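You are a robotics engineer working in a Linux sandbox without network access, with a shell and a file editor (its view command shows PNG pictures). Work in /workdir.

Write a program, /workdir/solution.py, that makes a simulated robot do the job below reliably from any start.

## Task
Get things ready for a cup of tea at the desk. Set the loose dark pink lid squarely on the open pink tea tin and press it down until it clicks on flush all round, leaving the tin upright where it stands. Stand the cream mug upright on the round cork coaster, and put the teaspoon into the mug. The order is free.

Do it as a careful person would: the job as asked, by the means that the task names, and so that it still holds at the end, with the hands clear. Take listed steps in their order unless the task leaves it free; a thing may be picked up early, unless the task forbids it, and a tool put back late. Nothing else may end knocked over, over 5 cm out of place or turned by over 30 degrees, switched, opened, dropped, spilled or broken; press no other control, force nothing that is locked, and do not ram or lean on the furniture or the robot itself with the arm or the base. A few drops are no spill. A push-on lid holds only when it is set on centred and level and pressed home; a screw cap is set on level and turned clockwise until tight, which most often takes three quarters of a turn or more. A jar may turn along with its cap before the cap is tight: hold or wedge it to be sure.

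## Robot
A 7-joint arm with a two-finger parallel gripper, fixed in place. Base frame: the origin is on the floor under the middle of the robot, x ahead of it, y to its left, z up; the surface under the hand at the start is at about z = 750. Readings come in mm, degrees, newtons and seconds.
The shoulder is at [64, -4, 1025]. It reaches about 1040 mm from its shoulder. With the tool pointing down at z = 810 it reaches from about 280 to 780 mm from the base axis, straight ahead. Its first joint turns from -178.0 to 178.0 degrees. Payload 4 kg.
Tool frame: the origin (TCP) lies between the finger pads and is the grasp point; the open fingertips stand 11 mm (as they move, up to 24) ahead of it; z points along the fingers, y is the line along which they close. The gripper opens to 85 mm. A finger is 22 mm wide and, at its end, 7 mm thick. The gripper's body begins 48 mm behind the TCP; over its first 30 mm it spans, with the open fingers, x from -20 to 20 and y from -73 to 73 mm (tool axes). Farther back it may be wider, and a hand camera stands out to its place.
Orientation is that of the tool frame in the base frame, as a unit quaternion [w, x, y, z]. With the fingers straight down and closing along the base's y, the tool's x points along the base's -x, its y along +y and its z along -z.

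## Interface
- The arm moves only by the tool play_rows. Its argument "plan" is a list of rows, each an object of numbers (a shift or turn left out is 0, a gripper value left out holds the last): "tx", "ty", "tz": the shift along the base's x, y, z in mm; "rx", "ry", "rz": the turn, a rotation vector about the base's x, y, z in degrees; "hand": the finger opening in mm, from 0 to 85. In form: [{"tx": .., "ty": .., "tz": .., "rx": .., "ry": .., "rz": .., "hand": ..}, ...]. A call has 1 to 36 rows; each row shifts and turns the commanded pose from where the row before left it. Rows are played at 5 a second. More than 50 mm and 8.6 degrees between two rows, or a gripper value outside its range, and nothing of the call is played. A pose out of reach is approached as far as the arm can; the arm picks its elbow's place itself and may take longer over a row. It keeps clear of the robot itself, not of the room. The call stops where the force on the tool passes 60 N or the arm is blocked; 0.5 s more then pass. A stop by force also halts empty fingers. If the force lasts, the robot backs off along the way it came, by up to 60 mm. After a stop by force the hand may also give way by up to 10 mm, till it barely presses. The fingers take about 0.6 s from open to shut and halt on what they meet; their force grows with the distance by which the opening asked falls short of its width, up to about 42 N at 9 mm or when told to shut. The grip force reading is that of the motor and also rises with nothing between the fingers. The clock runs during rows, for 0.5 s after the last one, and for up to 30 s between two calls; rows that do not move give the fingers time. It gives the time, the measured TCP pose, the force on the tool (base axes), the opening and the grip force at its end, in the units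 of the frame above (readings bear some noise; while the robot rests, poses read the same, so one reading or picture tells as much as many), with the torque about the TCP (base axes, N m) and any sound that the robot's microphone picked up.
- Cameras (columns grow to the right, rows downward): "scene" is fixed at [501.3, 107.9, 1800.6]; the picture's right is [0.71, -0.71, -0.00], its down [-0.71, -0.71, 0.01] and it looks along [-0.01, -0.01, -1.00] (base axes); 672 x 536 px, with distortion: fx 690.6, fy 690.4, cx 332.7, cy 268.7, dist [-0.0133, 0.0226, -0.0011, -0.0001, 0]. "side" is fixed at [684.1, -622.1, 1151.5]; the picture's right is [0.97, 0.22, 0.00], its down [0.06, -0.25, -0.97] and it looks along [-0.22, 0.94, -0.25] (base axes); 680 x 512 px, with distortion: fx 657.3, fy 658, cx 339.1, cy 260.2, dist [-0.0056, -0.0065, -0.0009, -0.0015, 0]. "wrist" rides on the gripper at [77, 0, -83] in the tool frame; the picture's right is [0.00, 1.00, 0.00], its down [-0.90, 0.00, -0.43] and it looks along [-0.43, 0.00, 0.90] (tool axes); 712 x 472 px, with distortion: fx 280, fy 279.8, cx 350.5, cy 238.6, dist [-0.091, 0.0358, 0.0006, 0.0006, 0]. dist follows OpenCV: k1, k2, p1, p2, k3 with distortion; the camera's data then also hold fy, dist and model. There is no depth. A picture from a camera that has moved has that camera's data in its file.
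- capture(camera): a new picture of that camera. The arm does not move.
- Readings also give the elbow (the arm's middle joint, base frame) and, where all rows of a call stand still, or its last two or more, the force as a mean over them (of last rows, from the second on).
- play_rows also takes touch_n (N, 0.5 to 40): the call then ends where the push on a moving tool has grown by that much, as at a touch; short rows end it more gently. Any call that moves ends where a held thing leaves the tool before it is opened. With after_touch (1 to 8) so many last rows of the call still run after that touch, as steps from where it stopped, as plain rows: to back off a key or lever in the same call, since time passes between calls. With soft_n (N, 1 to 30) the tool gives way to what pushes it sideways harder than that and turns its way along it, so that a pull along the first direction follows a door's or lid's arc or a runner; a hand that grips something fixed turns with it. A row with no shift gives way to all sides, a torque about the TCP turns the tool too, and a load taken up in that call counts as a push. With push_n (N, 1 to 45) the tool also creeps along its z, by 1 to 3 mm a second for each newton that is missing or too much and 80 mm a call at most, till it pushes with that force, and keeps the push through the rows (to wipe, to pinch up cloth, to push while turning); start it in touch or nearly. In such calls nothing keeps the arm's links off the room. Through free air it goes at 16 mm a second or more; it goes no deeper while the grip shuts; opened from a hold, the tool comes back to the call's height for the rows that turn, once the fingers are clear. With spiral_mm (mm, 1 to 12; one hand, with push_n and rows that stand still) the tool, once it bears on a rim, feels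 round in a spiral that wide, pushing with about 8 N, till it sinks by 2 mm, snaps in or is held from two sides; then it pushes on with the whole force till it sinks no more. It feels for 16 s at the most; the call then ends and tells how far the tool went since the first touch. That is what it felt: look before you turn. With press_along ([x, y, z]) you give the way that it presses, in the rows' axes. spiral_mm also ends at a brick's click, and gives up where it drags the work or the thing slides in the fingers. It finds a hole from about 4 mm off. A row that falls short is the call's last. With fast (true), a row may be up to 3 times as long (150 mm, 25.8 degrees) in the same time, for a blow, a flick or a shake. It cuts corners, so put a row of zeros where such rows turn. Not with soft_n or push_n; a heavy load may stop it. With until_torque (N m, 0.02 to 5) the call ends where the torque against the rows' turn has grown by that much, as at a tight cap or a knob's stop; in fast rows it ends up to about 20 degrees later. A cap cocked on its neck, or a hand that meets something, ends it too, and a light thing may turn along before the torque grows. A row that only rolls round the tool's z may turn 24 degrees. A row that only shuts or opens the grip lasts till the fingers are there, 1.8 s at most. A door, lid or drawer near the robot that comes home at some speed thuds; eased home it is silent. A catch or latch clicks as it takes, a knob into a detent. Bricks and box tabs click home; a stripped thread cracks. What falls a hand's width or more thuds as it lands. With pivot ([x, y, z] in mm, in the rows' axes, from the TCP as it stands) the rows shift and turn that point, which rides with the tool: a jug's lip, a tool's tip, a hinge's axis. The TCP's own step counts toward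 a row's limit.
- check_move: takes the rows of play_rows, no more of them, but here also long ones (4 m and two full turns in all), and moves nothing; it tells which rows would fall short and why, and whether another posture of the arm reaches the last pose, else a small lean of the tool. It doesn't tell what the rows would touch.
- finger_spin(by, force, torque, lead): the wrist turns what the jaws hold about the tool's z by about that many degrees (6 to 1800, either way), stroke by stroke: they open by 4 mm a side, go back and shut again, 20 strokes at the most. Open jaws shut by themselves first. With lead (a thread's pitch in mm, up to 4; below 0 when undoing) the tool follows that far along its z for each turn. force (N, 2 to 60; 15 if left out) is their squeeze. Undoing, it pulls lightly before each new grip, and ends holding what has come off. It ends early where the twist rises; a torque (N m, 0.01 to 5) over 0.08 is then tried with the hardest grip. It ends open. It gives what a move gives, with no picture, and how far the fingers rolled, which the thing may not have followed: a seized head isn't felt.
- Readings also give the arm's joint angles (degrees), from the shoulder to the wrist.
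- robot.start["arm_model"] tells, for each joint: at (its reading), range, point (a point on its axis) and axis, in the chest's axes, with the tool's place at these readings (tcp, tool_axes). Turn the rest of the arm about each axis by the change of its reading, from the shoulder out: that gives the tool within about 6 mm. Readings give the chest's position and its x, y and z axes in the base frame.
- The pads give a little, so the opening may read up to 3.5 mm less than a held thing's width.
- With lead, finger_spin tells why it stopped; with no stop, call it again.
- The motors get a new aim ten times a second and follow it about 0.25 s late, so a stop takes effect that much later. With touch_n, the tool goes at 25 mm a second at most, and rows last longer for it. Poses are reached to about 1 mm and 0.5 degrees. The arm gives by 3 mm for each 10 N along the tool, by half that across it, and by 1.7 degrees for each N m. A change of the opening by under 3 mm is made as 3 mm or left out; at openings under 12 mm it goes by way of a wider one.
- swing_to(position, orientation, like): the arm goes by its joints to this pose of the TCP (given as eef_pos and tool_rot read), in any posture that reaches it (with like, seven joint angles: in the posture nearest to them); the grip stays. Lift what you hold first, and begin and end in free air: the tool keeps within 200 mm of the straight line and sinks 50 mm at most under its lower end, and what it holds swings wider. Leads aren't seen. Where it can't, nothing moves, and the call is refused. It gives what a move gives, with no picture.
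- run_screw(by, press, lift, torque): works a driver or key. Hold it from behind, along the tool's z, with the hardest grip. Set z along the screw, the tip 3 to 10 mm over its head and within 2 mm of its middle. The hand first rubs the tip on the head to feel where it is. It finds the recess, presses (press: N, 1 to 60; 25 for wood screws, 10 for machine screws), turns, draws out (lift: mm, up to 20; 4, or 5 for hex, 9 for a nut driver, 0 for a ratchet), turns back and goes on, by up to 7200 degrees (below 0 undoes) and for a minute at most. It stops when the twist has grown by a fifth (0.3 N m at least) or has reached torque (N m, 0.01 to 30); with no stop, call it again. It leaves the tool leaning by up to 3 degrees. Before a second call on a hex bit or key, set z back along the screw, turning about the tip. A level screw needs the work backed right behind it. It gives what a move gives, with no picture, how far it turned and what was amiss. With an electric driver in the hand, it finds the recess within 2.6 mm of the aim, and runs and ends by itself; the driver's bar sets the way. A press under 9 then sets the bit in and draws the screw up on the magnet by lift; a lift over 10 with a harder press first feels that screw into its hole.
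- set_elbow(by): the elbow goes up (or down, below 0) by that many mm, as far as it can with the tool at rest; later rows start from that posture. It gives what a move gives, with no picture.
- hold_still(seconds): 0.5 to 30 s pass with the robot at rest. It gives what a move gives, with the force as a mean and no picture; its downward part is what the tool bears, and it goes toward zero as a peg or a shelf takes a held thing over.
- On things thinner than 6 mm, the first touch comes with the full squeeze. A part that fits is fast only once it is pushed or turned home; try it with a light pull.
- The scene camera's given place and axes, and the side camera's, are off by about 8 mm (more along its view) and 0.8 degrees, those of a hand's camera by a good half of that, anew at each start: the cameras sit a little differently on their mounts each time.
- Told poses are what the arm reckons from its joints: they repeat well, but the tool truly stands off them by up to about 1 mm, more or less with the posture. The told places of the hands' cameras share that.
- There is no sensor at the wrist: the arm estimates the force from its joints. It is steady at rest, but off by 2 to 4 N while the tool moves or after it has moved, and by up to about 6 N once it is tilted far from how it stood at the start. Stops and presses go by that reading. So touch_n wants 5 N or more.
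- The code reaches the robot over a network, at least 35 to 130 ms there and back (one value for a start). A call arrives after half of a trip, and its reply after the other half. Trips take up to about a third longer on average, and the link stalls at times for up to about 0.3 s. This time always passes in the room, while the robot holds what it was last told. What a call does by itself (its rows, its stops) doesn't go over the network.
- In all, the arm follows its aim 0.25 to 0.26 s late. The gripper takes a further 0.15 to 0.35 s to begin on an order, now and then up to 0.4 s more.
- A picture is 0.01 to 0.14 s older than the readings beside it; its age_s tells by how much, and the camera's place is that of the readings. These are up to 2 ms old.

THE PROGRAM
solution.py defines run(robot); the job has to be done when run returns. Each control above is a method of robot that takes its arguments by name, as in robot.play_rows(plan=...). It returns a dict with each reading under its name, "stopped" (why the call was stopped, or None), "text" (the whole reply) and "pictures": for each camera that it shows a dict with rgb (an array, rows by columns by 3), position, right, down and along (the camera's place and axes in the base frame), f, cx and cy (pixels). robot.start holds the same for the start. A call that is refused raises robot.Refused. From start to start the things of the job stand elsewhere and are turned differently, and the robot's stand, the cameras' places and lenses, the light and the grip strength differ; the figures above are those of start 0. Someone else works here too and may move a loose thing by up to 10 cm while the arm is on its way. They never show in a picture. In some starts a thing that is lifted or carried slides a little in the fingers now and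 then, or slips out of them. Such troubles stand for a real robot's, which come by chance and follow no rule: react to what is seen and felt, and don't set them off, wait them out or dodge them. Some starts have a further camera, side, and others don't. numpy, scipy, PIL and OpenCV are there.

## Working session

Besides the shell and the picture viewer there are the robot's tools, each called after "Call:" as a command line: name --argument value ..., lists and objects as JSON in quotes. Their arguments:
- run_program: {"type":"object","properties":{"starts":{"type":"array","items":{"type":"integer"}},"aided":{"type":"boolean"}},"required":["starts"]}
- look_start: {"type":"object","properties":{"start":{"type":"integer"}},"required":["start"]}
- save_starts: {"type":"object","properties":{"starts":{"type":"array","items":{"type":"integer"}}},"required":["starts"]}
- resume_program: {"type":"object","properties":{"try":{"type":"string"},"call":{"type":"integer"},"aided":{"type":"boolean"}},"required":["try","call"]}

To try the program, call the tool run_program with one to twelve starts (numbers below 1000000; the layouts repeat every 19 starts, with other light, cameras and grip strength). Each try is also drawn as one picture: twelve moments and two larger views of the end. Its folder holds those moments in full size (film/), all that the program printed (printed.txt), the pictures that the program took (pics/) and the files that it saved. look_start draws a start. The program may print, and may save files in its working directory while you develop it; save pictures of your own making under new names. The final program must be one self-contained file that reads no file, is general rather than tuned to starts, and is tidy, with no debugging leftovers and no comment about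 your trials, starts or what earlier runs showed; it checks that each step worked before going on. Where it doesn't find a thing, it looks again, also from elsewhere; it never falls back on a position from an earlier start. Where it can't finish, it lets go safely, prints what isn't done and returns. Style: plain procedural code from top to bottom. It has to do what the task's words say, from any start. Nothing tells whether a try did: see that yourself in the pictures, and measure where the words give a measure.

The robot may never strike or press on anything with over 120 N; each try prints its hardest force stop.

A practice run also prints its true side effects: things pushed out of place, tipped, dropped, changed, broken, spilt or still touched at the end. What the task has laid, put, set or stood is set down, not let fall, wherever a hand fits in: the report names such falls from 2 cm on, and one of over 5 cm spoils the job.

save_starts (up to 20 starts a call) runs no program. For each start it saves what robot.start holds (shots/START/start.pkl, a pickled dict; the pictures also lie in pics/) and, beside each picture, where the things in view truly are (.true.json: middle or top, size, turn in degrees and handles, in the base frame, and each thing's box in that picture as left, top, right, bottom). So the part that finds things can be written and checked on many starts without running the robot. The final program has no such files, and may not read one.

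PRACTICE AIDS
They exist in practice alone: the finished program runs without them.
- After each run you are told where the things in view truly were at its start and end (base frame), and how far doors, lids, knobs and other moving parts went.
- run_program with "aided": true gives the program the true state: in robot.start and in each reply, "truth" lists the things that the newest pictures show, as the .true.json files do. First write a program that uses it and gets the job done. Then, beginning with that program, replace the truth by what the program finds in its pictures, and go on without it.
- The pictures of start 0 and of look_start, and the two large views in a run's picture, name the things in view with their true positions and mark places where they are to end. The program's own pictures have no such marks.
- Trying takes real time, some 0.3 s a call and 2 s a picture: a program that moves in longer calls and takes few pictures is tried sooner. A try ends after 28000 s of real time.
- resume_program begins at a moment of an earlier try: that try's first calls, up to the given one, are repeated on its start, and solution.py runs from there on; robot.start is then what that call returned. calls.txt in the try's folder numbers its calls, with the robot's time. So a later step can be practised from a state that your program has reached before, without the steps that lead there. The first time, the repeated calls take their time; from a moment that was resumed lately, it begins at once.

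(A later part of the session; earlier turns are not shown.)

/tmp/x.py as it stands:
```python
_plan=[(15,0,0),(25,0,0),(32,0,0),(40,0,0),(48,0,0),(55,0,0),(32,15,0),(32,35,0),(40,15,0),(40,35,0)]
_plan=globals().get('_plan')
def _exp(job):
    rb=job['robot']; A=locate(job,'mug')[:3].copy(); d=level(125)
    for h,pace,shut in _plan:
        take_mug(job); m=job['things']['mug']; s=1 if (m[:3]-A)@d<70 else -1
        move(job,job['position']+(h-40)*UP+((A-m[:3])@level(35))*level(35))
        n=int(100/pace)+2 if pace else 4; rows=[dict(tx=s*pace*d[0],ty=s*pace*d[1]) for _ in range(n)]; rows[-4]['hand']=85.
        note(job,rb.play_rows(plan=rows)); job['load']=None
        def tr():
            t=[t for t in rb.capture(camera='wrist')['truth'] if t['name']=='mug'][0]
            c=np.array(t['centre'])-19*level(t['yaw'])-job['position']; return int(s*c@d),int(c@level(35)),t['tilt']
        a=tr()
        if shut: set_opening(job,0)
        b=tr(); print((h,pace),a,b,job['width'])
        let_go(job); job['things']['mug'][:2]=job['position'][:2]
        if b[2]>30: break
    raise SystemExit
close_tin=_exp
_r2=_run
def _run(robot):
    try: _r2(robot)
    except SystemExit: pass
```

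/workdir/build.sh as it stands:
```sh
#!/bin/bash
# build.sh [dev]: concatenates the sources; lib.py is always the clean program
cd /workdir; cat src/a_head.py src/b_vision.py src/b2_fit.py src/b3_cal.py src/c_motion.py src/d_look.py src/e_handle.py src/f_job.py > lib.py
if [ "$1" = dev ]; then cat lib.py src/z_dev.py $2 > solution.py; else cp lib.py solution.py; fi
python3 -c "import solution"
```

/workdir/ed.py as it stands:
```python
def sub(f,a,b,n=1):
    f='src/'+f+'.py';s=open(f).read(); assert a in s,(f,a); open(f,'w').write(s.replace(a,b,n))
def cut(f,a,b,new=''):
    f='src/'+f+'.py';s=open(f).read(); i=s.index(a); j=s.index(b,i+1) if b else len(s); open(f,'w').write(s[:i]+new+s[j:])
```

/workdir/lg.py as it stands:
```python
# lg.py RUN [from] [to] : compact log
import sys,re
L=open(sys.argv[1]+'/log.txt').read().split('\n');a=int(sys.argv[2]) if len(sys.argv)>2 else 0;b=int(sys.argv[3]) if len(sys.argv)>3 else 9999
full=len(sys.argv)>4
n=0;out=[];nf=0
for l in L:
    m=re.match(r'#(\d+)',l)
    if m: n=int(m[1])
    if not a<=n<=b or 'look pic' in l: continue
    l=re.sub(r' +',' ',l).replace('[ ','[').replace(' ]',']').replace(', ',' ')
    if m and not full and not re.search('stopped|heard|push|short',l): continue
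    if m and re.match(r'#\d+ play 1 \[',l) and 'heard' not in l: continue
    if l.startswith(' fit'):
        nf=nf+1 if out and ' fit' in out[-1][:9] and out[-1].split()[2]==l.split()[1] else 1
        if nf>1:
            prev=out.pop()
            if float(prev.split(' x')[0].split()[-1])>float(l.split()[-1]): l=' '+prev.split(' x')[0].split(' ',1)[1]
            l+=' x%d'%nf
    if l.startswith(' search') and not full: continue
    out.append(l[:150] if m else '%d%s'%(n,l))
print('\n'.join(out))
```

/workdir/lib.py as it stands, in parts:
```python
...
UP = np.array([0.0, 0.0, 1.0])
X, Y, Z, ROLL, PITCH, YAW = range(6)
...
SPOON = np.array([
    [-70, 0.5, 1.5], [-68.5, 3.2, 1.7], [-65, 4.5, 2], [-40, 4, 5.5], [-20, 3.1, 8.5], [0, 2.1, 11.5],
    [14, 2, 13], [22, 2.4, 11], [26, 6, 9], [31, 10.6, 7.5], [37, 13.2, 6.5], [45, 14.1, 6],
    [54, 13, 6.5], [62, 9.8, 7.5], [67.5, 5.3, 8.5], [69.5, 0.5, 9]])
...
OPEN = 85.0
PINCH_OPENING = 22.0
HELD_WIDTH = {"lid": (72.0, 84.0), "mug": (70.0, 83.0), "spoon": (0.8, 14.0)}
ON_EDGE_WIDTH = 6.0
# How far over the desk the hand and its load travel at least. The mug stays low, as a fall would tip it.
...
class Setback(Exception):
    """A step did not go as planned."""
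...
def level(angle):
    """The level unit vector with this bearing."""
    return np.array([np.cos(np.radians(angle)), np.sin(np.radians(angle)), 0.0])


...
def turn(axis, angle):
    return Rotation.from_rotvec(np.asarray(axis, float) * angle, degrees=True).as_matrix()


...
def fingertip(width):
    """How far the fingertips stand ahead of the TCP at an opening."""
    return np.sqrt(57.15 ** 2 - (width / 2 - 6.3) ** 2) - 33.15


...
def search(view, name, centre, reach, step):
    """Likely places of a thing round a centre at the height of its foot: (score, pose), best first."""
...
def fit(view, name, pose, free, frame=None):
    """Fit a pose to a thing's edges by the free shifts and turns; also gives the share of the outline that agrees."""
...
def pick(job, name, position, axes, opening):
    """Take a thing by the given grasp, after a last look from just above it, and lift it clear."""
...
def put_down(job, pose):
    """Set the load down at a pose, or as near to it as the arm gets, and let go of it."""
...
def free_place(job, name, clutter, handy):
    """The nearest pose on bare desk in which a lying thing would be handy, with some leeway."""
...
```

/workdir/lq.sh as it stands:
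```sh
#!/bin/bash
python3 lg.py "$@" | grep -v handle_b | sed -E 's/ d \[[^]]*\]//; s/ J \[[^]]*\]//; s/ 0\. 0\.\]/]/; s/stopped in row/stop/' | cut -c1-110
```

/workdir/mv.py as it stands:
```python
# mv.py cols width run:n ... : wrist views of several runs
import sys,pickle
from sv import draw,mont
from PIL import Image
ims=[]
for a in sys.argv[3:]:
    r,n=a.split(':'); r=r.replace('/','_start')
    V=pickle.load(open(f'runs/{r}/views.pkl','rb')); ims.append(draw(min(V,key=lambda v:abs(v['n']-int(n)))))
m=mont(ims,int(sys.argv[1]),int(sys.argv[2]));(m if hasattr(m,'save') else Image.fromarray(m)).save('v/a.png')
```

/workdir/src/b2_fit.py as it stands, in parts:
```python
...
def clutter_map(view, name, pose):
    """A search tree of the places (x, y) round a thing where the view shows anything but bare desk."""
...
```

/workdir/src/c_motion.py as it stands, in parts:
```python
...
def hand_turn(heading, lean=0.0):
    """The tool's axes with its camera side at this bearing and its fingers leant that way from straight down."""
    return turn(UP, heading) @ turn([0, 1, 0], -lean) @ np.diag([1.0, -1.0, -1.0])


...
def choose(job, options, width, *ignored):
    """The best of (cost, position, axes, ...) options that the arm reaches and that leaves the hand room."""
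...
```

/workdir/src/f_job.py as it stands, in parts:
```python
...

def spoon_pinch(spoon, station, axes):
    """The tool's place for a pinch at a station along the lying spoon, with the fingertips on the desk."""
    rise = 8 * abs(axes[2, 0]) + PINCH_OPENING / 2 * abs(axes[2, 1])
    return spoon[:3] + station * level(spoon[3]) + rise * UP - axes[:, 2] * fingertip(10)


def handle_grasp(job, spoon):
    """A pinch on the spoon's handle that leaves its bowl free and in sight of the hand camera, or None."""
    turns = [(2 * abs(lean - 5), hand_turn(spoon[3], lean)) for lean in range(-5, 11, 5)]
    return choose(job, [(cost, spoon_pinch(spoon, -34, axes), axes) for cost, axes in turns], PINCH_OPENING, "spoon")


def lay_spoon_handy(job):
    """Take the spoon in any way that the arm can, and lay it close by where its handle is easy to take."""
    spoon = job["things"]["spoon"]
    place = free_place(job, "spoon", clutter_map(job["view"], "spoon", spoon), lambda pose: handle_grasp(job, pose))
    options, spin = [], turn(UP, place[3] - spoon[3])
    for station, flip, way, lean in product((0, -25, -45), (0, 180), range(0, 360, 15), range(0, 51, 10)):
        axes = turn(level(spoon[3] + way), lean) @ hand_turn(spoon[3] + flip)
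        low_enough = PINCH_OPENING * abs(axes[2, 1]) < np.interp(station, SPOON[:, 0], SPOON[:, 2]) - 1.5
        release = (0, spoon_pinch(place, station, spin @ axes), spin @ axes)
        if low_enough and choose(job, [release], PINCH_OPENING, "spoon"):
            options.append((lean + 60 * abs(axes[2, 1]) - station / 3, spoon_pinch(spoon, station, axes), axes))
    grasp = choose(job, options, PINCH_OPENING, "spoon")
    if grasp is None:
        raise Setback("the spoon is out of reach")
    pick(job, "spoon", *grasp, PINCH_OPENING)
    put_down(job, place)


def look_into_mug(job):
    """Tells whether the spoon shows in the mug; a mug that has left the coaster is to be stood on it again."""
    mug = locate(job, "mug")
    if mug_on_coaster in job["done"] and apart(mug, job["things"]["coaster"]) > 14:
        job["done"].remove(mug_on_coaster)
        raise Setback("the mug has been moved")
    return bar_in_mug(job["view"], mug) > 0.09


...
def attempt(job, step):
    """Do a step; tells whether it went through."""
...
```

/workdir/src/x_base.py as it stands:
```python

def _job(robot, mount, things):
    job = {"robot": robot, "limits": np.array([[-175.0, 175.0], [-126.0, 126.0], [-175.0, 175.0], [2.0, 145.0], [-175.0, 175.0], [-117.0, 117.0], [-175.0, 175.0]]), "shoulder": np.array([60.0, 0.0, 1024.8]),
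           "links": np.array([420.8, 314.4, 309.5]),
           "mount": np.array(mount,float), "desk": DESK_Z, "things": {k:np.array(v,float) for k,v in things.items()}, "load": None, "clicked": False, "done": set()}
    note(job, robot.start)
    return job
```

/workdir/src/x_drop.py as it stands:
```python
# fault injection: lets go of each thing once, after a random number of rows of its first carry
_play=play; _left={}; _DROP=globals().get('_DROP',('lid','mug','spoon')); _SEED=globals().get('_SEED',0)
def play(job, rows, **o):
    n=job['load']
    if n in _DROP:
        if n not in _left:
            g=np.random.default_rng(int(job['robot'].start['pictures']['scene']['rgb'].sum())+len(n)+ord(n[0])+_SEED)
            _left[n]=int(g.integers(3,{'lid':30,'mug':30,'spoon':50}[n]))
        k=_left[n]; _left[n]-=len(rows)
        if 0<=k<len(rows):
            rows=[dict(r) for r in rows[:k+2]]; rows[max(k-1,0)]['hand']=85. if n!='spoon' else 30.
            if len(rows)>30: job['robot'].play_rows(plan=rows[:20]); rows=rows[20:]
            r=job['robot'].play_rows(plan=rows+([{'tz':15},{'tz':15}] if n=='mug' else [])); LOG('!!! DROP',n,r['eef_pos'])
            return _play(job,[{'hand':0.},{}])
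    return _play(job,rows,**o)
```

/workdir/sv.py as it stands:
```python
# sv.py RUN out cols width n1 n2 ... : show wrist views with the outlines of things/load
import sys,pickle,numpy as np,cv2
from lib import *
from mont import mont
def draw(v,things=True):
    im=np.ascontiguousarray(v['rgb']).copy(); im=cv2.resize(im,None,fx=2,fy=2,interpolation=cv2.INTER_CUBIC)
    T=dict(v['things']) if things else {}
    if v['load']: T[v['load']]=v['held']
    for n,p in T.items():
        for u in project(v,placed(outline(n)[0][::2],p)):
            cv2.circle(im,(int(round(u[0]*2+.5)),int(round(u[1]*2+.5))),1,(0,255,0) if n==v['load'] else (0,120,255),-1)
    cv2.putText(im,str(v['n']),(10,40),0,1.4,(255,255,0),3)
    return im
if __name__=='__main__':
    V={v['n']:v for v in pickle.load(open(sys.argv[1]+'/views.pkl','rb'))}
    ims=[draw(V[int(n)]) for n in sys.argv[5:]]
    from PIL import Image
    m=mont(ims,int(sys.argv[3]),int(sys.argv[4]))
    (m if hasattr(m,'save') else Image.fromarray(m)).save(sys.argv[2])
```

```bash
cd /workdir && python3 - <<'E'
from ed import *
cut('f_job','def spoon_pinch','def handle_grasp','''def spoon_pinch(spoon, station, axes, opening=PINCH_OPENING):
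    """The tool's place for a pinch at a station along the lying spoon, with the fingertips on the desk."""
    rise = 8 * abs(axes[2, 0]) + opening / 2 * abs(axes[2, 1])
    return spoon[:3] + station * level(spoon[3]) + rise * UP - axes[:, 2] * fingertip(10)


''')
cut('f_job','    for station, flip, way, lean in product','def look_into_mug','''    for station, flip, way, lean in product((0, -25, -45, 45), (0, 180), range(0, 360, 15), range(0, 51, 10)):
        axes = turn(level(spoon[3] + way), lean) @ hand_turn(spoon[3] + flip)
        opening = BOWL_OPENING if station > 0 else PINCH_OPENING
        low_enough = opening * abs(axes[2, 1]) < np.interp(station, SPOON[:, 0], SPOON[:, 2]) - 1.5
        release = (0, spoon_pinch(place, station, spin @ axes, opening), spin @ axes)
        if low_enough and choose(job, [release], opening, "spoon"):
            cost = lean + 60 * abs(axes[2, 1]) + abs(station) / 3 + opening
            options.append((cost, spoon_pinch(spoon, station, axes, opening), axes, opening))
    for opening in (PINCH_OPENING, BOWL_OPENING):
        grasp = choose(job, [option for option in options if option[3] == opening], opening, "spoon")
        if grasp:
            pick(job, "spoon", *grasp)
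            put_down(job, place)
            return
    raise Setback("the spoon is out of reach")


''')
sub('a_head','PINCH_OPENING = 22.0\n','PINCH_OPENING = 22.0\nBOWL_OPENING = 42.0\n')
sub('a_head','"spoon": (0.8, 14.0)','"spoon": (0.8, 32.0)')
E
sed -n '/^def lay_spoon_handy/,/^def look_into/p' src/f_job.py
```

```text
def lay_spoon_handy(job):
    """Take the spoon in any way that the arm can, and lay it close by where its handle is easy to take."""
    spoon = job["things"]["spoon"]
    place = free_place(job, "spoon", clutter_map(job["view"], "spoon", spoon), lambda pose: handle_grasp(job, pose))
    options, spin = [], turn(UP, place[3] - spoon[3])
    for station, flip, way, lean in product((0, -25, -45, 45), (0, 180), range(0, 360, 15), range(0, 51, 10)):
        axes = turn(level(spoon[3] + way), lean) @ hand_turn(spoon[3] + flip)
        opening = BOWL_OPENING if station > 0 else PINCH_OPENING
        low_enough = opening * abs(axes[2, 1]) < np.interp(station, SPOON[:, 0], SPOON[:, 2]) - 1.5
        release = (0, spoon_pinch(place, station, spin @ axes, opening), spin @ axes)
        if low_enough and choose(job, [release], opening, "spoon"):
            cost = lean + 60 * abs(axes[2, 1]) + abs(station) / 3 + opening
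            options.append((cost, spoon_pinch(spoon, station, axes, opening), axes, opening))
    for opening in (PINCH_OPENING, BOWL_OPENING):
        grasp = choose(job, [option for option in options if option[3] == opening], opening, "spoon")
        if grasp:
            pick(job, "spoon", *grasp)
            put_down(job, place)
            return
    raise Setback("the spoon is out of reach")


def look_into_mug(job):
```

```bash
cd /workdir && python3 - <<'E'
from ed import *
cut('f_job','def lay_spoon_handy','def look_into_mug','''def lay_spoon_handy(job):
    """Take the spoon as the arm can, by its handle or else its bowl, and lay it where its handle is easy to take."""
    spoon = job["things"]["spoon"]
    place = free_place(job, "spoon", clutter_map(job["view"], "spoon", spoon), lambda pose: handle_grasp(job, pose))
    spin = turn(UP, place[3] - spoon[3])
    for stations, opening in (([0, -25, -45], PINCH_OPENING), ([45], BOWL_OPENING)):
        options = []
        for station, flip, way, lean in product(stations, (0, 180), range(0, 360, 15), range(0, 51, 10)):
            axes = turn(level(spoon[3] + way), lean) @ hand_turn(spoon[3] + flip)
            low_enough = opening * abs(axes[2, 1]) < np.interp(station, SPOON[:, 0], SPOON[:, 2]) - 1.5
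            release = (0, spoon_pinch(place, station, spin @ axes, opening), spin @ axes)
            if low_enough and choose(job, [release], opening, "spoon"):
                cost = lean + 60 * abs(axes[2, 1]) - station / 3
                options.append((cost, spoon_pinch(spoon, station, axes, opening), axes))
        grasp = choose(job, options, opening, "spoon")
        if grasp:
            pick(job, "spoon", *grasp, opening)
            put_down(job, place)
            return
    raise Setback("the spoon is out of reach")


''')
E
./build.sh dev src/x_drop.py; (python3 t57.py 1 > /tmp/a1 & python3 t57.py 2 > /tmp/a2; wait; cat /tmp/a1 /tmp/a2)
```

```text
8 the spoon is out of  85 104 4
0 the spoon is out of  113 68 4
h h h l3 h h l2 l2 l2 h h l2 h h l3 h h h l3 h h l5 h h h h l2 h h h h l2 l3 h h l2 h h h h h X h h h X l3 l3 h h h l2 h h l3 l2 h h l3 h h l2 l3 l3 h h h h h h
13 the spoon is out of  68 217 3
11 the spoon is out of  79 230 4
8 the spoon is out of  117 81 4
h h l2 h h l2 l3 h h l2 h h h h l2 h h l4 l3 h h h h h l3 l3 h h l2 X h h h h l3 l4 h l3 l2 l2 l2 h h l2 l4 h h h h l2 h l2 h h h h h h h h l3 l2 X h X h l2 h h h
```

Call:
run_program --starts '[37]'

```text
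start 37: the program ran to its end; ended at 257 s after 174 calls; force stops 0; side effects: none; picture: runs/022_start37/film.png
truly, at the start (base frame, mm): tea tin middle [502.0, 188.0, 806.0], turned -116.0 degrees; mug middle [715.0, 111.0, 797.0], turned -157.0 degrees; coaster middle [602.0, 258.0, 753.0], turned -47.0 degrees; teaspoon middle [329.0, 340.0, 757.0], turned 112.0 degrees; wide desk drawer key middle [480.0, 178.0, 685.0], turned to -0.0 degrees (shut 0.0, open 90.0)
truly, at the end (base frame, mm): tea tin middle [503.0, 188.0, 806.0], turned -116.0 degrees; mug middle [602.0, 240.0, 803.0], turned -92.0 degrees; coaster middle [602.0, 258.0, 753.0], turned -47.0 degrees; teaspoon middle [625.0, 240.0, 830.0], turned 153.0 degrees; lid middle [503.0, 188.0, 857.0], turned 64.0 degrees; wide desk drawer key middle [480.0, 178.0, 685.0], turned to -0.0 degrees (shut 0.0, open 90.0); pen middle [728.0, 375.0, 755.0], turned 35.0 degrees; mouse battery cover middle [665.0, 449.0, 777.0], turned -37.0 degrees; memory stick middle [572.0, 482.0, 754.0], turned 25.0 degrees; mouse middle [679.0, 467.0, 759.0], turned -37.0 degrees; right mouse button middle [705.0, 479.0, 775.0], slid to -0.0 (shut 0.0, open 1.0); left mouse button middle [683.0, 496.0, 775.0], slid to -0.0 (shut 0.0, open 1.0); scroll wheel middle [696.0, 489.0, 773.0], turned to 0.0 degrees (shut 0.0, open 360.0); notebook cover middle [849.0, 311.0, 767.0], turned to -0.0 degrees (shut 0.0, open 170.0); leather notebook middle [848.0, 312.0, 758.0], turned -49.0 degrees; eraser middle [565.0, 557.0, 755.0], turned -37.0 degrees
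truly, parts that move: wide desk drawer key turns from 0 (shut) to 90 (open) degrees: -0 at the start, -0 to -0 on the way, -0 at the end; small desk drawer key turns from 0 (shut) to 90 (open) degrees: -0 at the start, -0 to -0 on the way, -0 at the end; small desk drawer slides from 0 (shut) to 340 (open) mm: 0 at the start, 0 to 0 on the way, 0 at the end; notebook cover turns from 0 (shut) to 170 (open) degrees: -0 at the start, -0 to -0 on the way, -0 at the end; right mouse button slides from 0 (shut) to 1 (open) mm: -0 at the start, -0 to -0 on the way, -0 at the end; scroll wheel turns from 0 (shut) to 360 (open) degrees: 0 at the start, 0 to 0 on the way, 0 at the end; left mouse button slides from 0 (shut) to 1 (open) mm: -0 at the start, -0 to -0 on the way, -0 at the end; wide desk drawer slides from 0 (shut) to 340 (open) mm: 0 at the start, 0 to 0 on the way, 0 at the end
Setback: the lid slipped out of the fingers
Setback: the mug is no longer where it was
Setback: the mug slipped out of the fingers
Setback: the spoon slipped out of the fingers
All is ready for tea.
```

```bash
cd /workdir && grep -m1 solve_mount runs/021_start37/log.txt; python3 - <<'E'
import pickle,numpy as np
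V=pickle.load(open('runs/021_start37/views.pkl','rb'))
v=[x for x in V if x['n']>214][0]
print(v['n'],{k:np.round(p,1).tolist() for k,p in v['things'].items()})
from scipy.spatial.transform import Rotation as R
ax=R.from_matrix(np.column_stack([v[k] for k in ("right","down","along")]))
print(np.round(np.r_[ax.inv().apply(v['origin']-v['position']),(ax.inv()*R.from_matrix(v['axes'])).as_rotvec(degrees=True)],3).tolist())
E
tail -32 runs/022_start37/log.txt | grep -v "fit mug" | sed -E 's/ J \[[^]]*\]//' | cut -c1-140; ls runs/022_start37/film; cat src/x_hook.py
```

```text
    solve_mount [ 5.3 -2.5  4.9 -0.   0.2  0.1]
217 {'mug': [601.4, 255.0, 755.0, 250.0, 0.0, 0.0], 'coaster': [601.1, 257.9, 750.0, 0.0, 0.0, 0.0], 'tin': [501.6, 187.6, 750.0, 63.7, 0.0, 0.0], 'lid': [502.2, 187.8, 849.4, 64.0, 0.0, 0.0], 'spoon': [550.9, 300.4, 750.0, 0.0, 0.0, 0.0]}
[5.331, -2.466, 4.873, -0.035, 0.211, 0.1]
    fit held spoon [498.1 310.5 873.9  48.9   6.9   0.1] d [ 1.5  2.3  2.8 -3.1 -4.7  0.4] 0.62
    fit held spoon [494.9 307.4 867.2  53.    7.6  -0.2] d [-1.8 -0.7  2.2  1.  -3.9  0. ] 0.69
    fit held spoon [497.7 310.  888.9  51.7   1.7  -0.1] d [ -0.2   0.1 -12.4  -0.3  20.2   0. ] 0.73
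    fit held spoon [497.7 310.3 885.6  51.6  -2.1  -0.2] d [-0.2  0.4 -9.7 -0.5 16.4 -0. ] 0.71
    fit held spoon [497.9 310.8 882.2  51.4  -6.   -0.2] d [ 0.   0.9 -7.1 -0.6 12.4 -0. ] 0.70
    fit held spoon [498.8 311.1 879.   51.9 -10.6  -0.2] d [ 0.9  1.2 -4.4 -0.1  7.9 -0.1] 0.76
    fit held spoon [496.1 307.4 880.3  53.2  16.4  -0.3] d [ 0.4  0.5  0.7  1.3 -1.2 -0.1] 0.64
    fit held spoon [495.6 307.6 874.3  53.9  16.5  -0.4] d [-0.1  0.7  0.6  1.9 -1.  -0.1] 0.69
    fit held spoon [494.1 306.2 864.9  53.1  23.1  -0.4] d [-1.6 -0.7 -2.8  1.2  5.6 -0.1] 0.70
    fit held spoon [493.1 305.6 859.2  51.4  22.2  -0.3] d [-2.5 -1.3 -2.4 -0.6  4.7 -0. ] 0.68
    set_hold spoon [34.4 -0.6 29.4] [ 6.9 -0.  -0.4]
#164 play 17  [609.0, 248.0, 979.2] F [-0.8, -0.1, -2.5] w 30.4 heard: thud
!!! DROP spoon [609.0, 248.0, 979.2]
#165 play 2  [609.1, 248.0, 979.2] F [-0.7, 0.0, -2.5] w 0.0
#166 play 3  [609.1, 248.0, 979.2] F [-0.8, -0.1, -2.4] w 0.0
!!! SETBACK the spoon slipped out of the fingers
#167 play 2  [609.1, 248.0, 979.2] F [-0.6, -0.1, -2.7] w 16.1
#168 play 5  [608.5, 248.0, 1045.0] F [0.4, -1.8, -2.9] w 16.1
#169 play 2  [608.6, 247.8, 1044.4] F [0.6, -2.1, -2.8] w 85.0
#170 play 18  [554.9, 235.1, 922.9] F [1.6, -0.9, 1.4] w 85.0
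#171 play 1  [554.9, 235.1, 923.0] F [1.6, -0.9, 1.2] w 85.0
    look pic 172
    search mug 0.85 [602.9 259.1   0. ] 0.10 [569.9 322.1   0. ]
    handle_bearing 267.0
    bar_in_mug 0.124
#173 play 2  [554.9, 235.1, 922.8] F [1.5, -0.8, 1.4] w 85.0
#174 play 5  [554.4, 234.9, 988.3] F [0.0, -0.2, -1.0] w 85.0
cpu 22.247562706
00_0s.png
01_14s.png
02_34s.png
03_53s.png
04_70s.png
05_91s.png
06_110s.png
07_131s.png
08_155s.png
09_186s.png
10_230s.png
11_257s.png
def hook(job, seat):
    corner = level(seat[3] + 45)
    for ahead, height, tilt, pace in ((4.5, 27, 8, 10), (4.5, 16, 8, 4), (-3.5, 16, 8, 2.5), (-3.5, 9, 0, 1.2)):
        pose = pose_of(seat[:3] + ahead * corner + height * UP, turn(np.cross(UP, corner), tilt) @ axes_of(seat))
        if move(job, *tool_for(job, pose), pace, touch_n=7):
            return False
    return True
def _run(robot):
    job=_job(robot,[.9,.4,.4,.1,.2,-.4],{'tin':[417.3,275.9,750,16,0,0]})
    job['load']='lid'; set_hold(job,np.array([417.5,276.2,881.7,-73.6,0.2,0.1]))
    for off in ((0,0,0),(2,0,0),(-2,0,0),(0,2,0),(0,-2,0),(0,0,2.5),(0,0,-2.5),(3,0,0),(-3,0,0),(0,3,0),(0,-3,0)):
        seat=job['things']['tin']+[off[0],off[1],LID_HOME,-90+off[2],0,0]
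        ok=hook(job,seat); z=load_pose(job)[2]-seat[2]
        if ok: lower(job,seat,5)
        t=[(t['centre'][:2],t['yaw'],t['tilt']) for t in robot.capture(camera='wrist')['truth'] if t['name']=='tea tin']
        print(off,ok,'%.1f %.1f'%(z,load_pose(job)[2]-seat[2]),t)
        move(job,job['position']+25*UP,pace=5)
```

View /workdir/runs/022_start37/film.png

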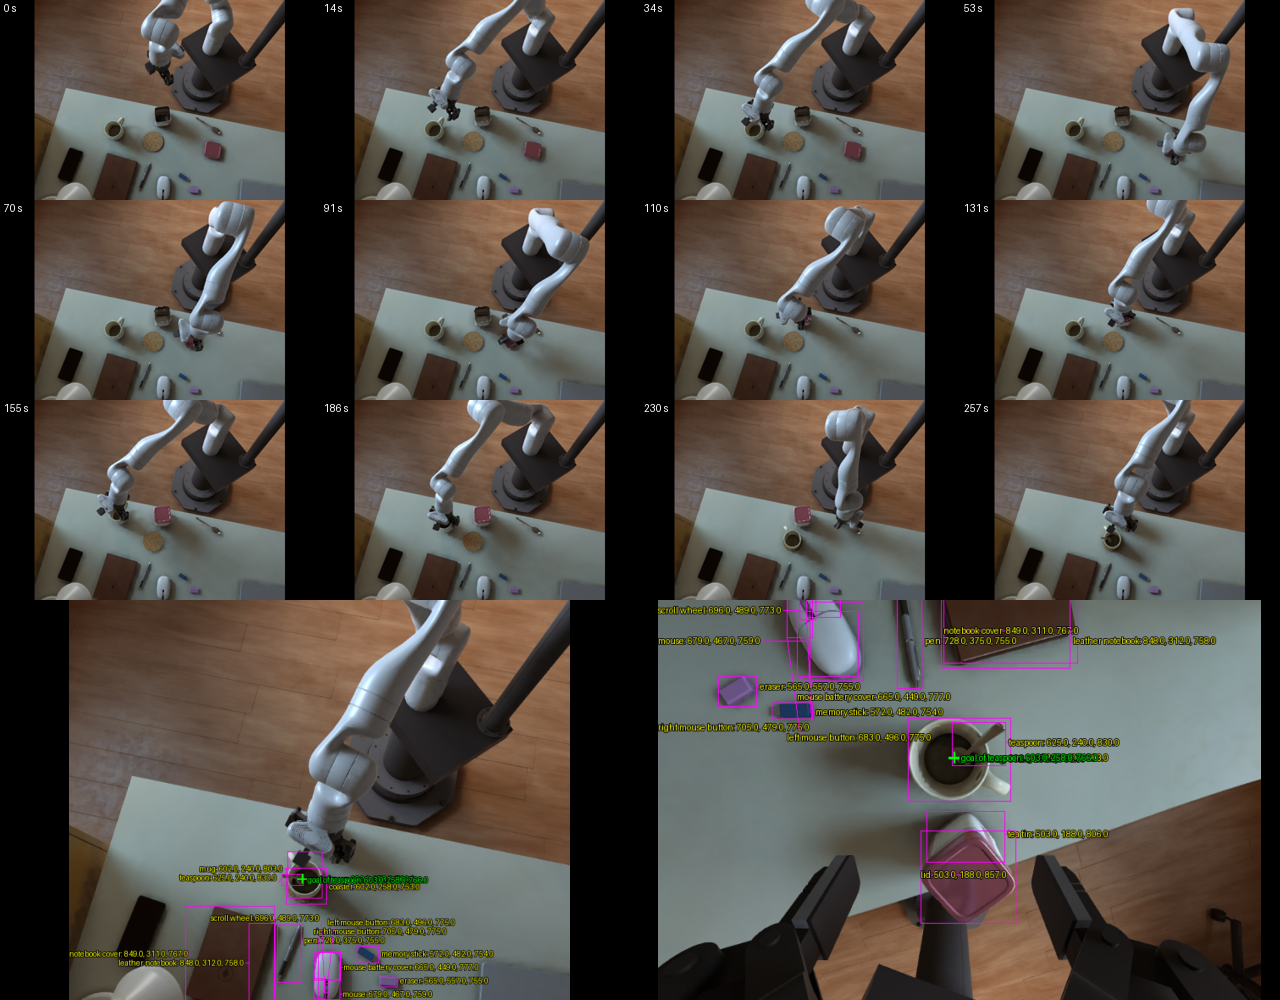

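```bash
cd /workdir && sed -i 's/"desk": DESK_Z, /"fallen": set(), /' src/x_base.py && cat src/x_base.py > /tmp/x.py && cat >> /tmp/x.py <<'E'
def _run(robot):
    job=_job(robot,[5.331, -2.466, 4.873, -0.035, 0.211, 0.1],{'mug': [601.4, 255.0, 755.0, 250.0, 0.0, 0.0], 'coaster': [601.1, 257.9, 750.0, 0.0, 0.0, 0.0], 'tin': [501.6, 187.6, 750.0, 63.7, 0.0, 0.0], 'lid': [502.2, 187.8, 849.4, 64.0, 0.0, 0.0], 'spoon': [550.9, 300.4, 750.0, 0.0, 0.0, 0.0]})
    for k in range(3):
        if attempt(job,spoon_in_mug): print('ok'); break
        attempt(job,free_hand)
E
./build.sh dev /tmp/x.py
```

```text
(no output)
```

Call:
resume_program --try "021_start37" --call 214

```text
start 37: the program ran to its end; ended at 422 s after 72 calls; force stops 0; side effects: none; picture: runs/023_start37/film.png
truly, at the start (base frame, mm): tea tin middle [502.0, 188.0, 806.0], turned -116.0 degrees; mug middle [715.0, 111.0, 797.0], turned -157.0 degrees; coaster middle [602.0, 258.0, 753.0], turned -47.0 degrees; teaspoon middle [329.0, 340.0, 757.0], turned 112.0 degrees; wide desk drawer key middle [480.0, 178.0, 685.0], turned to -0.0 degrees (shut 0.0, open 90.0)
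truly, at the end (base frame, mm): tea tin middle [497.0, 177.0, 806.0], turned -126.0 degrees; mug middle [596.0, 239.0, 803.0], turned -109.0 degrees; coaster middle [602.0, 256.0, 753.0], turned -47.0 degrees; teaspoon middle [612.0, 240.0, 825.0], turned 120.0 degrees; lid middle [497.0, 177.0, 857.0], turned -37.0 degrees; wide desk drawer key middle [480.0, 178.0, 685.0], turned to -0.0 degrees (shut 0.0, open 90.0); pen middle [728.0, 375.0, 755.0], turned 35.0 degrees; mouse battery cover middle [665.0, 449.0, 777.0], turned -37.0 degrees; memory stick middle [572.0, 482.0, 754.0], turned 25.0 degrees; mouse middle [679.0, 467.0, 759.0], turned -37.0 degrees; right mouse button middle [705.0, 479.0, 775.0], slid to -0.0 (shut 0.0, open 1.0); left mouse button middle [683.0, 496.0, 775.0], slid to -0.0 (shut 0.0, open 1.0); scroll wheel middle [696.0, 489.0, 773.0], turned to 0.0 degrees (shut 0.0, open 360.0); notebook cover middle [849.0, 311.0, 767.0], turned to -0.0 degrees (shut 0.0, open 170.0); leather notebook middle [848.0, 312.0, 758.0], turned -49.0 degrees; eraser middle [565.0, 557.0, 755.0], turned -37.0 degrees
truly, parts that move: wide desk drawer key turns from 0 (shut) to 90 (open) degrees: -0 at the start, -0 to -0 on the way, -0 at the end; small desk drawer key turns from 0 (shut) to 90 (open) degrees: -0 at the start, -0 to -0 on the way, -0 at the end; small desk drawer slides from 0 (shut) to 340 (open) mm: 0 at the start, 0 to 0 on the way, 0 at the end; notebook cover turns from 0 (shut) to 170 (open) degrees: -0 at the start, -0 to -0 on the way, -0 at the end; right mouse button slides from 0 (shut) to 1 (open) mm: -0 at the start, -0 to -0 on the way, -0 at the end; scroll wheel turns from 0 (shut) to 360 (open) degrees: 0 at the start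, 0 to 0 on the way, 0 at the end; left mouse button slides from 0 (shut) to 1 (open) mm: -0 at the start, -0 to -0 on the way, -0 at the end; wide desk drawer slides from 0 (shut) to 340 (open) mm: 0 at the start, 0 to 0 on the way, 0 at the end
Setback: the spoon slipped out of the fingers
ok
```

```bash
cd /workdir && ./lq.sh runs/023_start37 | grep -v "fit held" | sed -n '8,62p'
```

```text
35 set_hold spoon [33. -0.7 23.7] [-5.1 0.2 0.1]
#36 play 4 [470.1 293.2 813.3] F [-0.2 -1.0 -0.7] w 0.0 stop 4: the held thing left the tool; the commanded po
37!!! SETBACK the spoon slipped out of the fingers
42 fit mug [601.4 255.1 756. 0.] 1.00 x4
42 bar_in_mug 0.039
49 fit spoon [486.4 320.9 750. 68.2] 0.77 x6
#53 play 9 {'touch_n': 6} [475.2 290.6 775.1] F [-0.5 -0.5 2.2] w 22.0 stop 9: the force on the tool changed b
54 set_hold spoon [34.4 -0.7 22.3] [-5.1 -0.3 -0.3]
57 fit mug [601.4 254.6 756.6 0.] 0.77 x4
57 bar_in_mug 0.110
57 set_hold spoon [35.3 -0. 22.7] [-4.5 -0.3 -0.3]
60 set_hold spoon [35.5 0.3 23.2] [-3.4 -0.2 0.8]
71 fit mug [601.5 254.9 756.6 0.] 0.95 x4
71 bar_in_mug 0.237
71cpu 8.828944229000001
71
```

```bash
cd /workdir && sed -n '1,90p' runs/023_start37/log.txt | grep -v -E "fit mug|search|look" | sed -E 's/ J \[[^]]*\]//; s/ d \[[^]]*\]//' | cut -c1-120 | awk '!/fit spoon/ || NR%3==0' | head -60; python3 - <<'E'
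import pickle
print([v['n'] for v in pickle.load(open('/workdir/runs/023_start37/views.pkl','rb'))])
E
```

```text
#1 play 10  [553.9, 232.0, 923.7] F [-0.1, 0.0, -0.7] w 85.0
#2 play 1  [553.8, 232.1, 923.5] F [-0.2, 0.0, -0.5] w 85.0
    handle_bearing 251.0
    bar_in_mug 0.049
#4 play 5  [505.1, 272.8, 923.3] F [2.6, -1.6, -0.2] w 85.0
#5 play 1  [505.4, 272.7, 923.0] F [2.8, -1.7, -0.2] w 85.0
    fit spoon [540.1 268.4 756.  100.4   0.    0. ] 0.74
#7 play 4  [493.3, 242.0, 923.9] F [0.9, -0.6, -0.6] w 85.0
#8 play 1  [493.4, 242.2, 923.6] F [1.0, -0.6, -0.7] w 85.0
    fit spoon [539.7 268.1 756.   99.9   0.    0. ] 0.66
#10 play 2  [493.3, 242.2, 923.7] F [0.9, -0.5, -0.8] w 42.0
#11 play 13  [531.4, 316.9, 820.2] F [0.4, 0.7, 0.1] w 42.0
#12 play 1  [531.5, 316.3, 820.2] F [0.1, 0.4, -0.6] w 42.0
    fit spoon [542.2 248.4 731.8 101.6   0.    0. ] 0.60
#14 play 3  [529.7, 317.1, 800.0] F [-1.0, 0.6, 0.5] w 42.0
#15 play 4 {'touch_n': 8} [529.7, 316.9, 781.0] F [0.6, 0.4, 0.2] w 42.0
#16 play 9 {'touch_n': 6} [529.6, 317.2, 774.0] F [-0.9, -0.7, 5.6] w 42.3
#17 play 2  [530.0, 318.3, 775.4] F [-1.1, -0.1, 7.5] w 28.0
    set_hold spoon [-45.3  -0.6  33.7] [-9.9 -0.  -0.2]
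#18 play 4  [529.5, 315.8, 810.3] F [0.0, 1.2, -1.7] w 28.0
#19 play 17  [484.6, 379.1, 815.2] F [0.9, 0.6, -0.7] w 8.4
#20 play 7 {'touch_n': 8} [484.7, 378.8, 782.2] F [1.6, -0.3, 2.3] w 7.3
#21 play 10 {'touch_n': 6} [484.6, 378.7, 782.1] F [1.1, -0.3, 1.7] w 7.3 stopped in row 4: the force on the tool change
#22 play 2  [484.6, 378.7, 782.1] F [1.4, -0.1, 1.2] w 16.8
#23 play 5  [484.3, 378.1, 847.6] F [0.4, -0.2, -2.0] w 16.8
#24 play 2  [484.7, 378.4, 846.8] F [0.2, -0.4, -1.2] w 85.0
#25 play 9  [437.8, 295.5, 923.4] F [0.9, -0.8, -2.2] w 85.0
#26 play 1  [437.9, 295.7, 923.6] F [0.9, -0.7, -2.1] w 85.0
    fit spoon [472.9 328.2 756.9  85.5   0.    0. ] 0.71
    fit spoon [472.8 328.  751.6  85.1   0.    0. ] 0.70
#28 play 2  [437.9, 295.7, 923.6] F [0.6, -0.6, -2.0] w 22.4
#29 play 10  [470.3, 297.1, 819.8] F [-0.5, -1.1, 0.0] w 22.4
#30 play 1  [470.2, 296.9, 819.6] F [-0.7, -1.1, 0.1] w 22.4
#32 play 3  [470.3, 294.5, 799.3] F [0.0, -1.4, 2.2] w 22.4
#33 play 4 {'touch_n': 8} [470.5, 293.6, 781.3] F [0.9, 0.0, 0.1] w 22.4
#34 play 10 {'touch_n': 6} [470.8, 294.8, 774.9] F [0.8, -0.8, 1.0] w 22.8 stopped in row 9: the force on the tool chang
#35 play 2  [471.2, 295.5, 776.5] F [1.4, -0.1, 2.5] w 2.8
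    set_hold spoon [33.  -0.7 23.7] [-5.1  0.2  0.1]
#36 play 4  [470.1, 293.2, 813.3] F [-0.2, -1.0, -0.7] w 0.0 stopped in row 4: the held thing left the tool; the command
#37 play 3  [470.1, 293.0, 813.2] F [-0.1, -1.0, -0.3] w 0.0
!!! SETBACK the spoon slipped out of the fingers
#38 play 2  [470.1, 293.0, 813.2] F [-0.2, -1.1, -0.3] w 16.1
#39 play 5  [470.4, 292.9, 878.4] F [0.4, -1.7, -0.9] w 16.1
#40 play 2  [470.4, 292.8, 878.5] F [0.4, -1.9, -0.8] w 85.0
#41 play 11  [553.6, 233.0, 923.4] F [-1.3, -1.1, -0.3] w 85.0
#42 play 1  [553.4, 233.2, 923.2] F [-1.3, -1.3, -0.3] w 85.0
    handle_bearing 250.0
    bar_in_mug 0.039
#44 play 7  [430.3, 290.8, 923.6] F [2.0, -1.9, -1.6] w 85.0
#45 play 1  [430.5, 290.7, 923.4] F [2.0, -2.1, -1.5] w 85.0
    fit spoon [487.2 322.4 745.   68.2   0.    0. ] 0.74
#47 play 2  [430.5, 290.8, 923.6] F [1.5, -2.0, -1.8] w 22.0
#48 play 8  [475.3, 291.6, 819.3] F [0.4, -0.7, -0.6] w 22.0
#49 play 1  [475.1, 291.6, 819.6] F [0.3, -0.8, -0.6] w 22.0
[3, 6, 9, 13, 27, 31, 43, 46, 50, 58, 61, 66, 72]
```

```bash
cd /workdir && OMP_NUM_THREADS=1 python3 - <<'E'
import pickle
from lib import *
np.set_printoptions(precision=1,suppress=True)
for v in pickle.load(open('/workdir/runs/023_start37/views.pkl','rb')):
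    s,g=search(v,'lid',np.array([502,188,849.]),80,1.5)[0]
    p,sh=fit(v,'lid',g,[X,Y,YAW]); print(v['n'],'%.2f'%s,p[:4],'%.2f'%sh)
E
python3 mv.py 3 420 023/37:9 023/37:13 023/37:27 023/37:31 023/37:43 023/37:50; ls runs/023_start37/film
```

```text
3 0.61 [502.5 188.  849.   63.2] 0.86
6 0.09 [477.7 201.3 849.   60.5] 0.20
9 0.52 [502.4 188.5 849.   63.7] 0.93
13 0.00 [422. 108. 849.   0.] 0.00
27 0.28 [491.3 184.8 849.   53.8] 0.68
31 0.00 [422. 108. 849.   0.] 0.00
43 0.53 [496.3 176.8 849.   53.2] 0.88
46 0.27 [491.3 184.7 849.   53.6] 0.59
50 0.00 [422. 108. 849.   0.] 0.00
58 0.18 [512.  193.5 849.   50. ] 0.00
61 0.02 [538.6 214.  849.   28.3] 0.00
66 0.30 [502.8 156.7 849.   83.7] 0.25
72 0.54 [496.2 176.6 849.   53.4] 0.87
00_0s.png
01_27s.png
02_53s.png
03_71s.png
04_97s.png
05_124s.png
06_155s.png
07_196s.png
08_244s.png
09_286s.png
10_356s.png
11_422s.png
```

View /workdir/v/a.png

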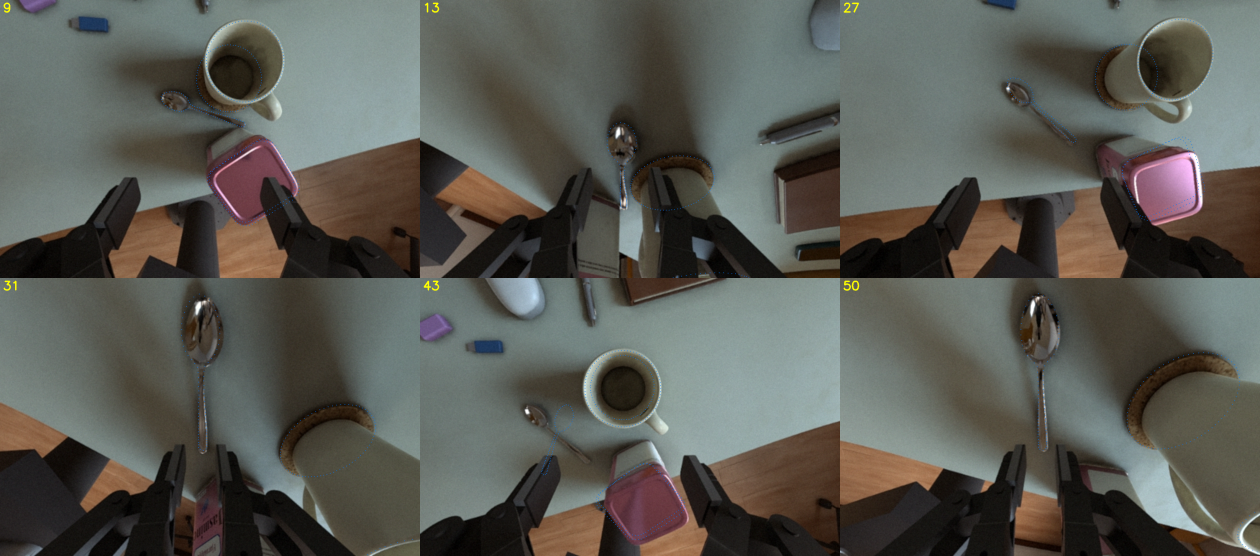

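```bash
cd /workdir; ./build.sh dev
```

```text
(no output)
```

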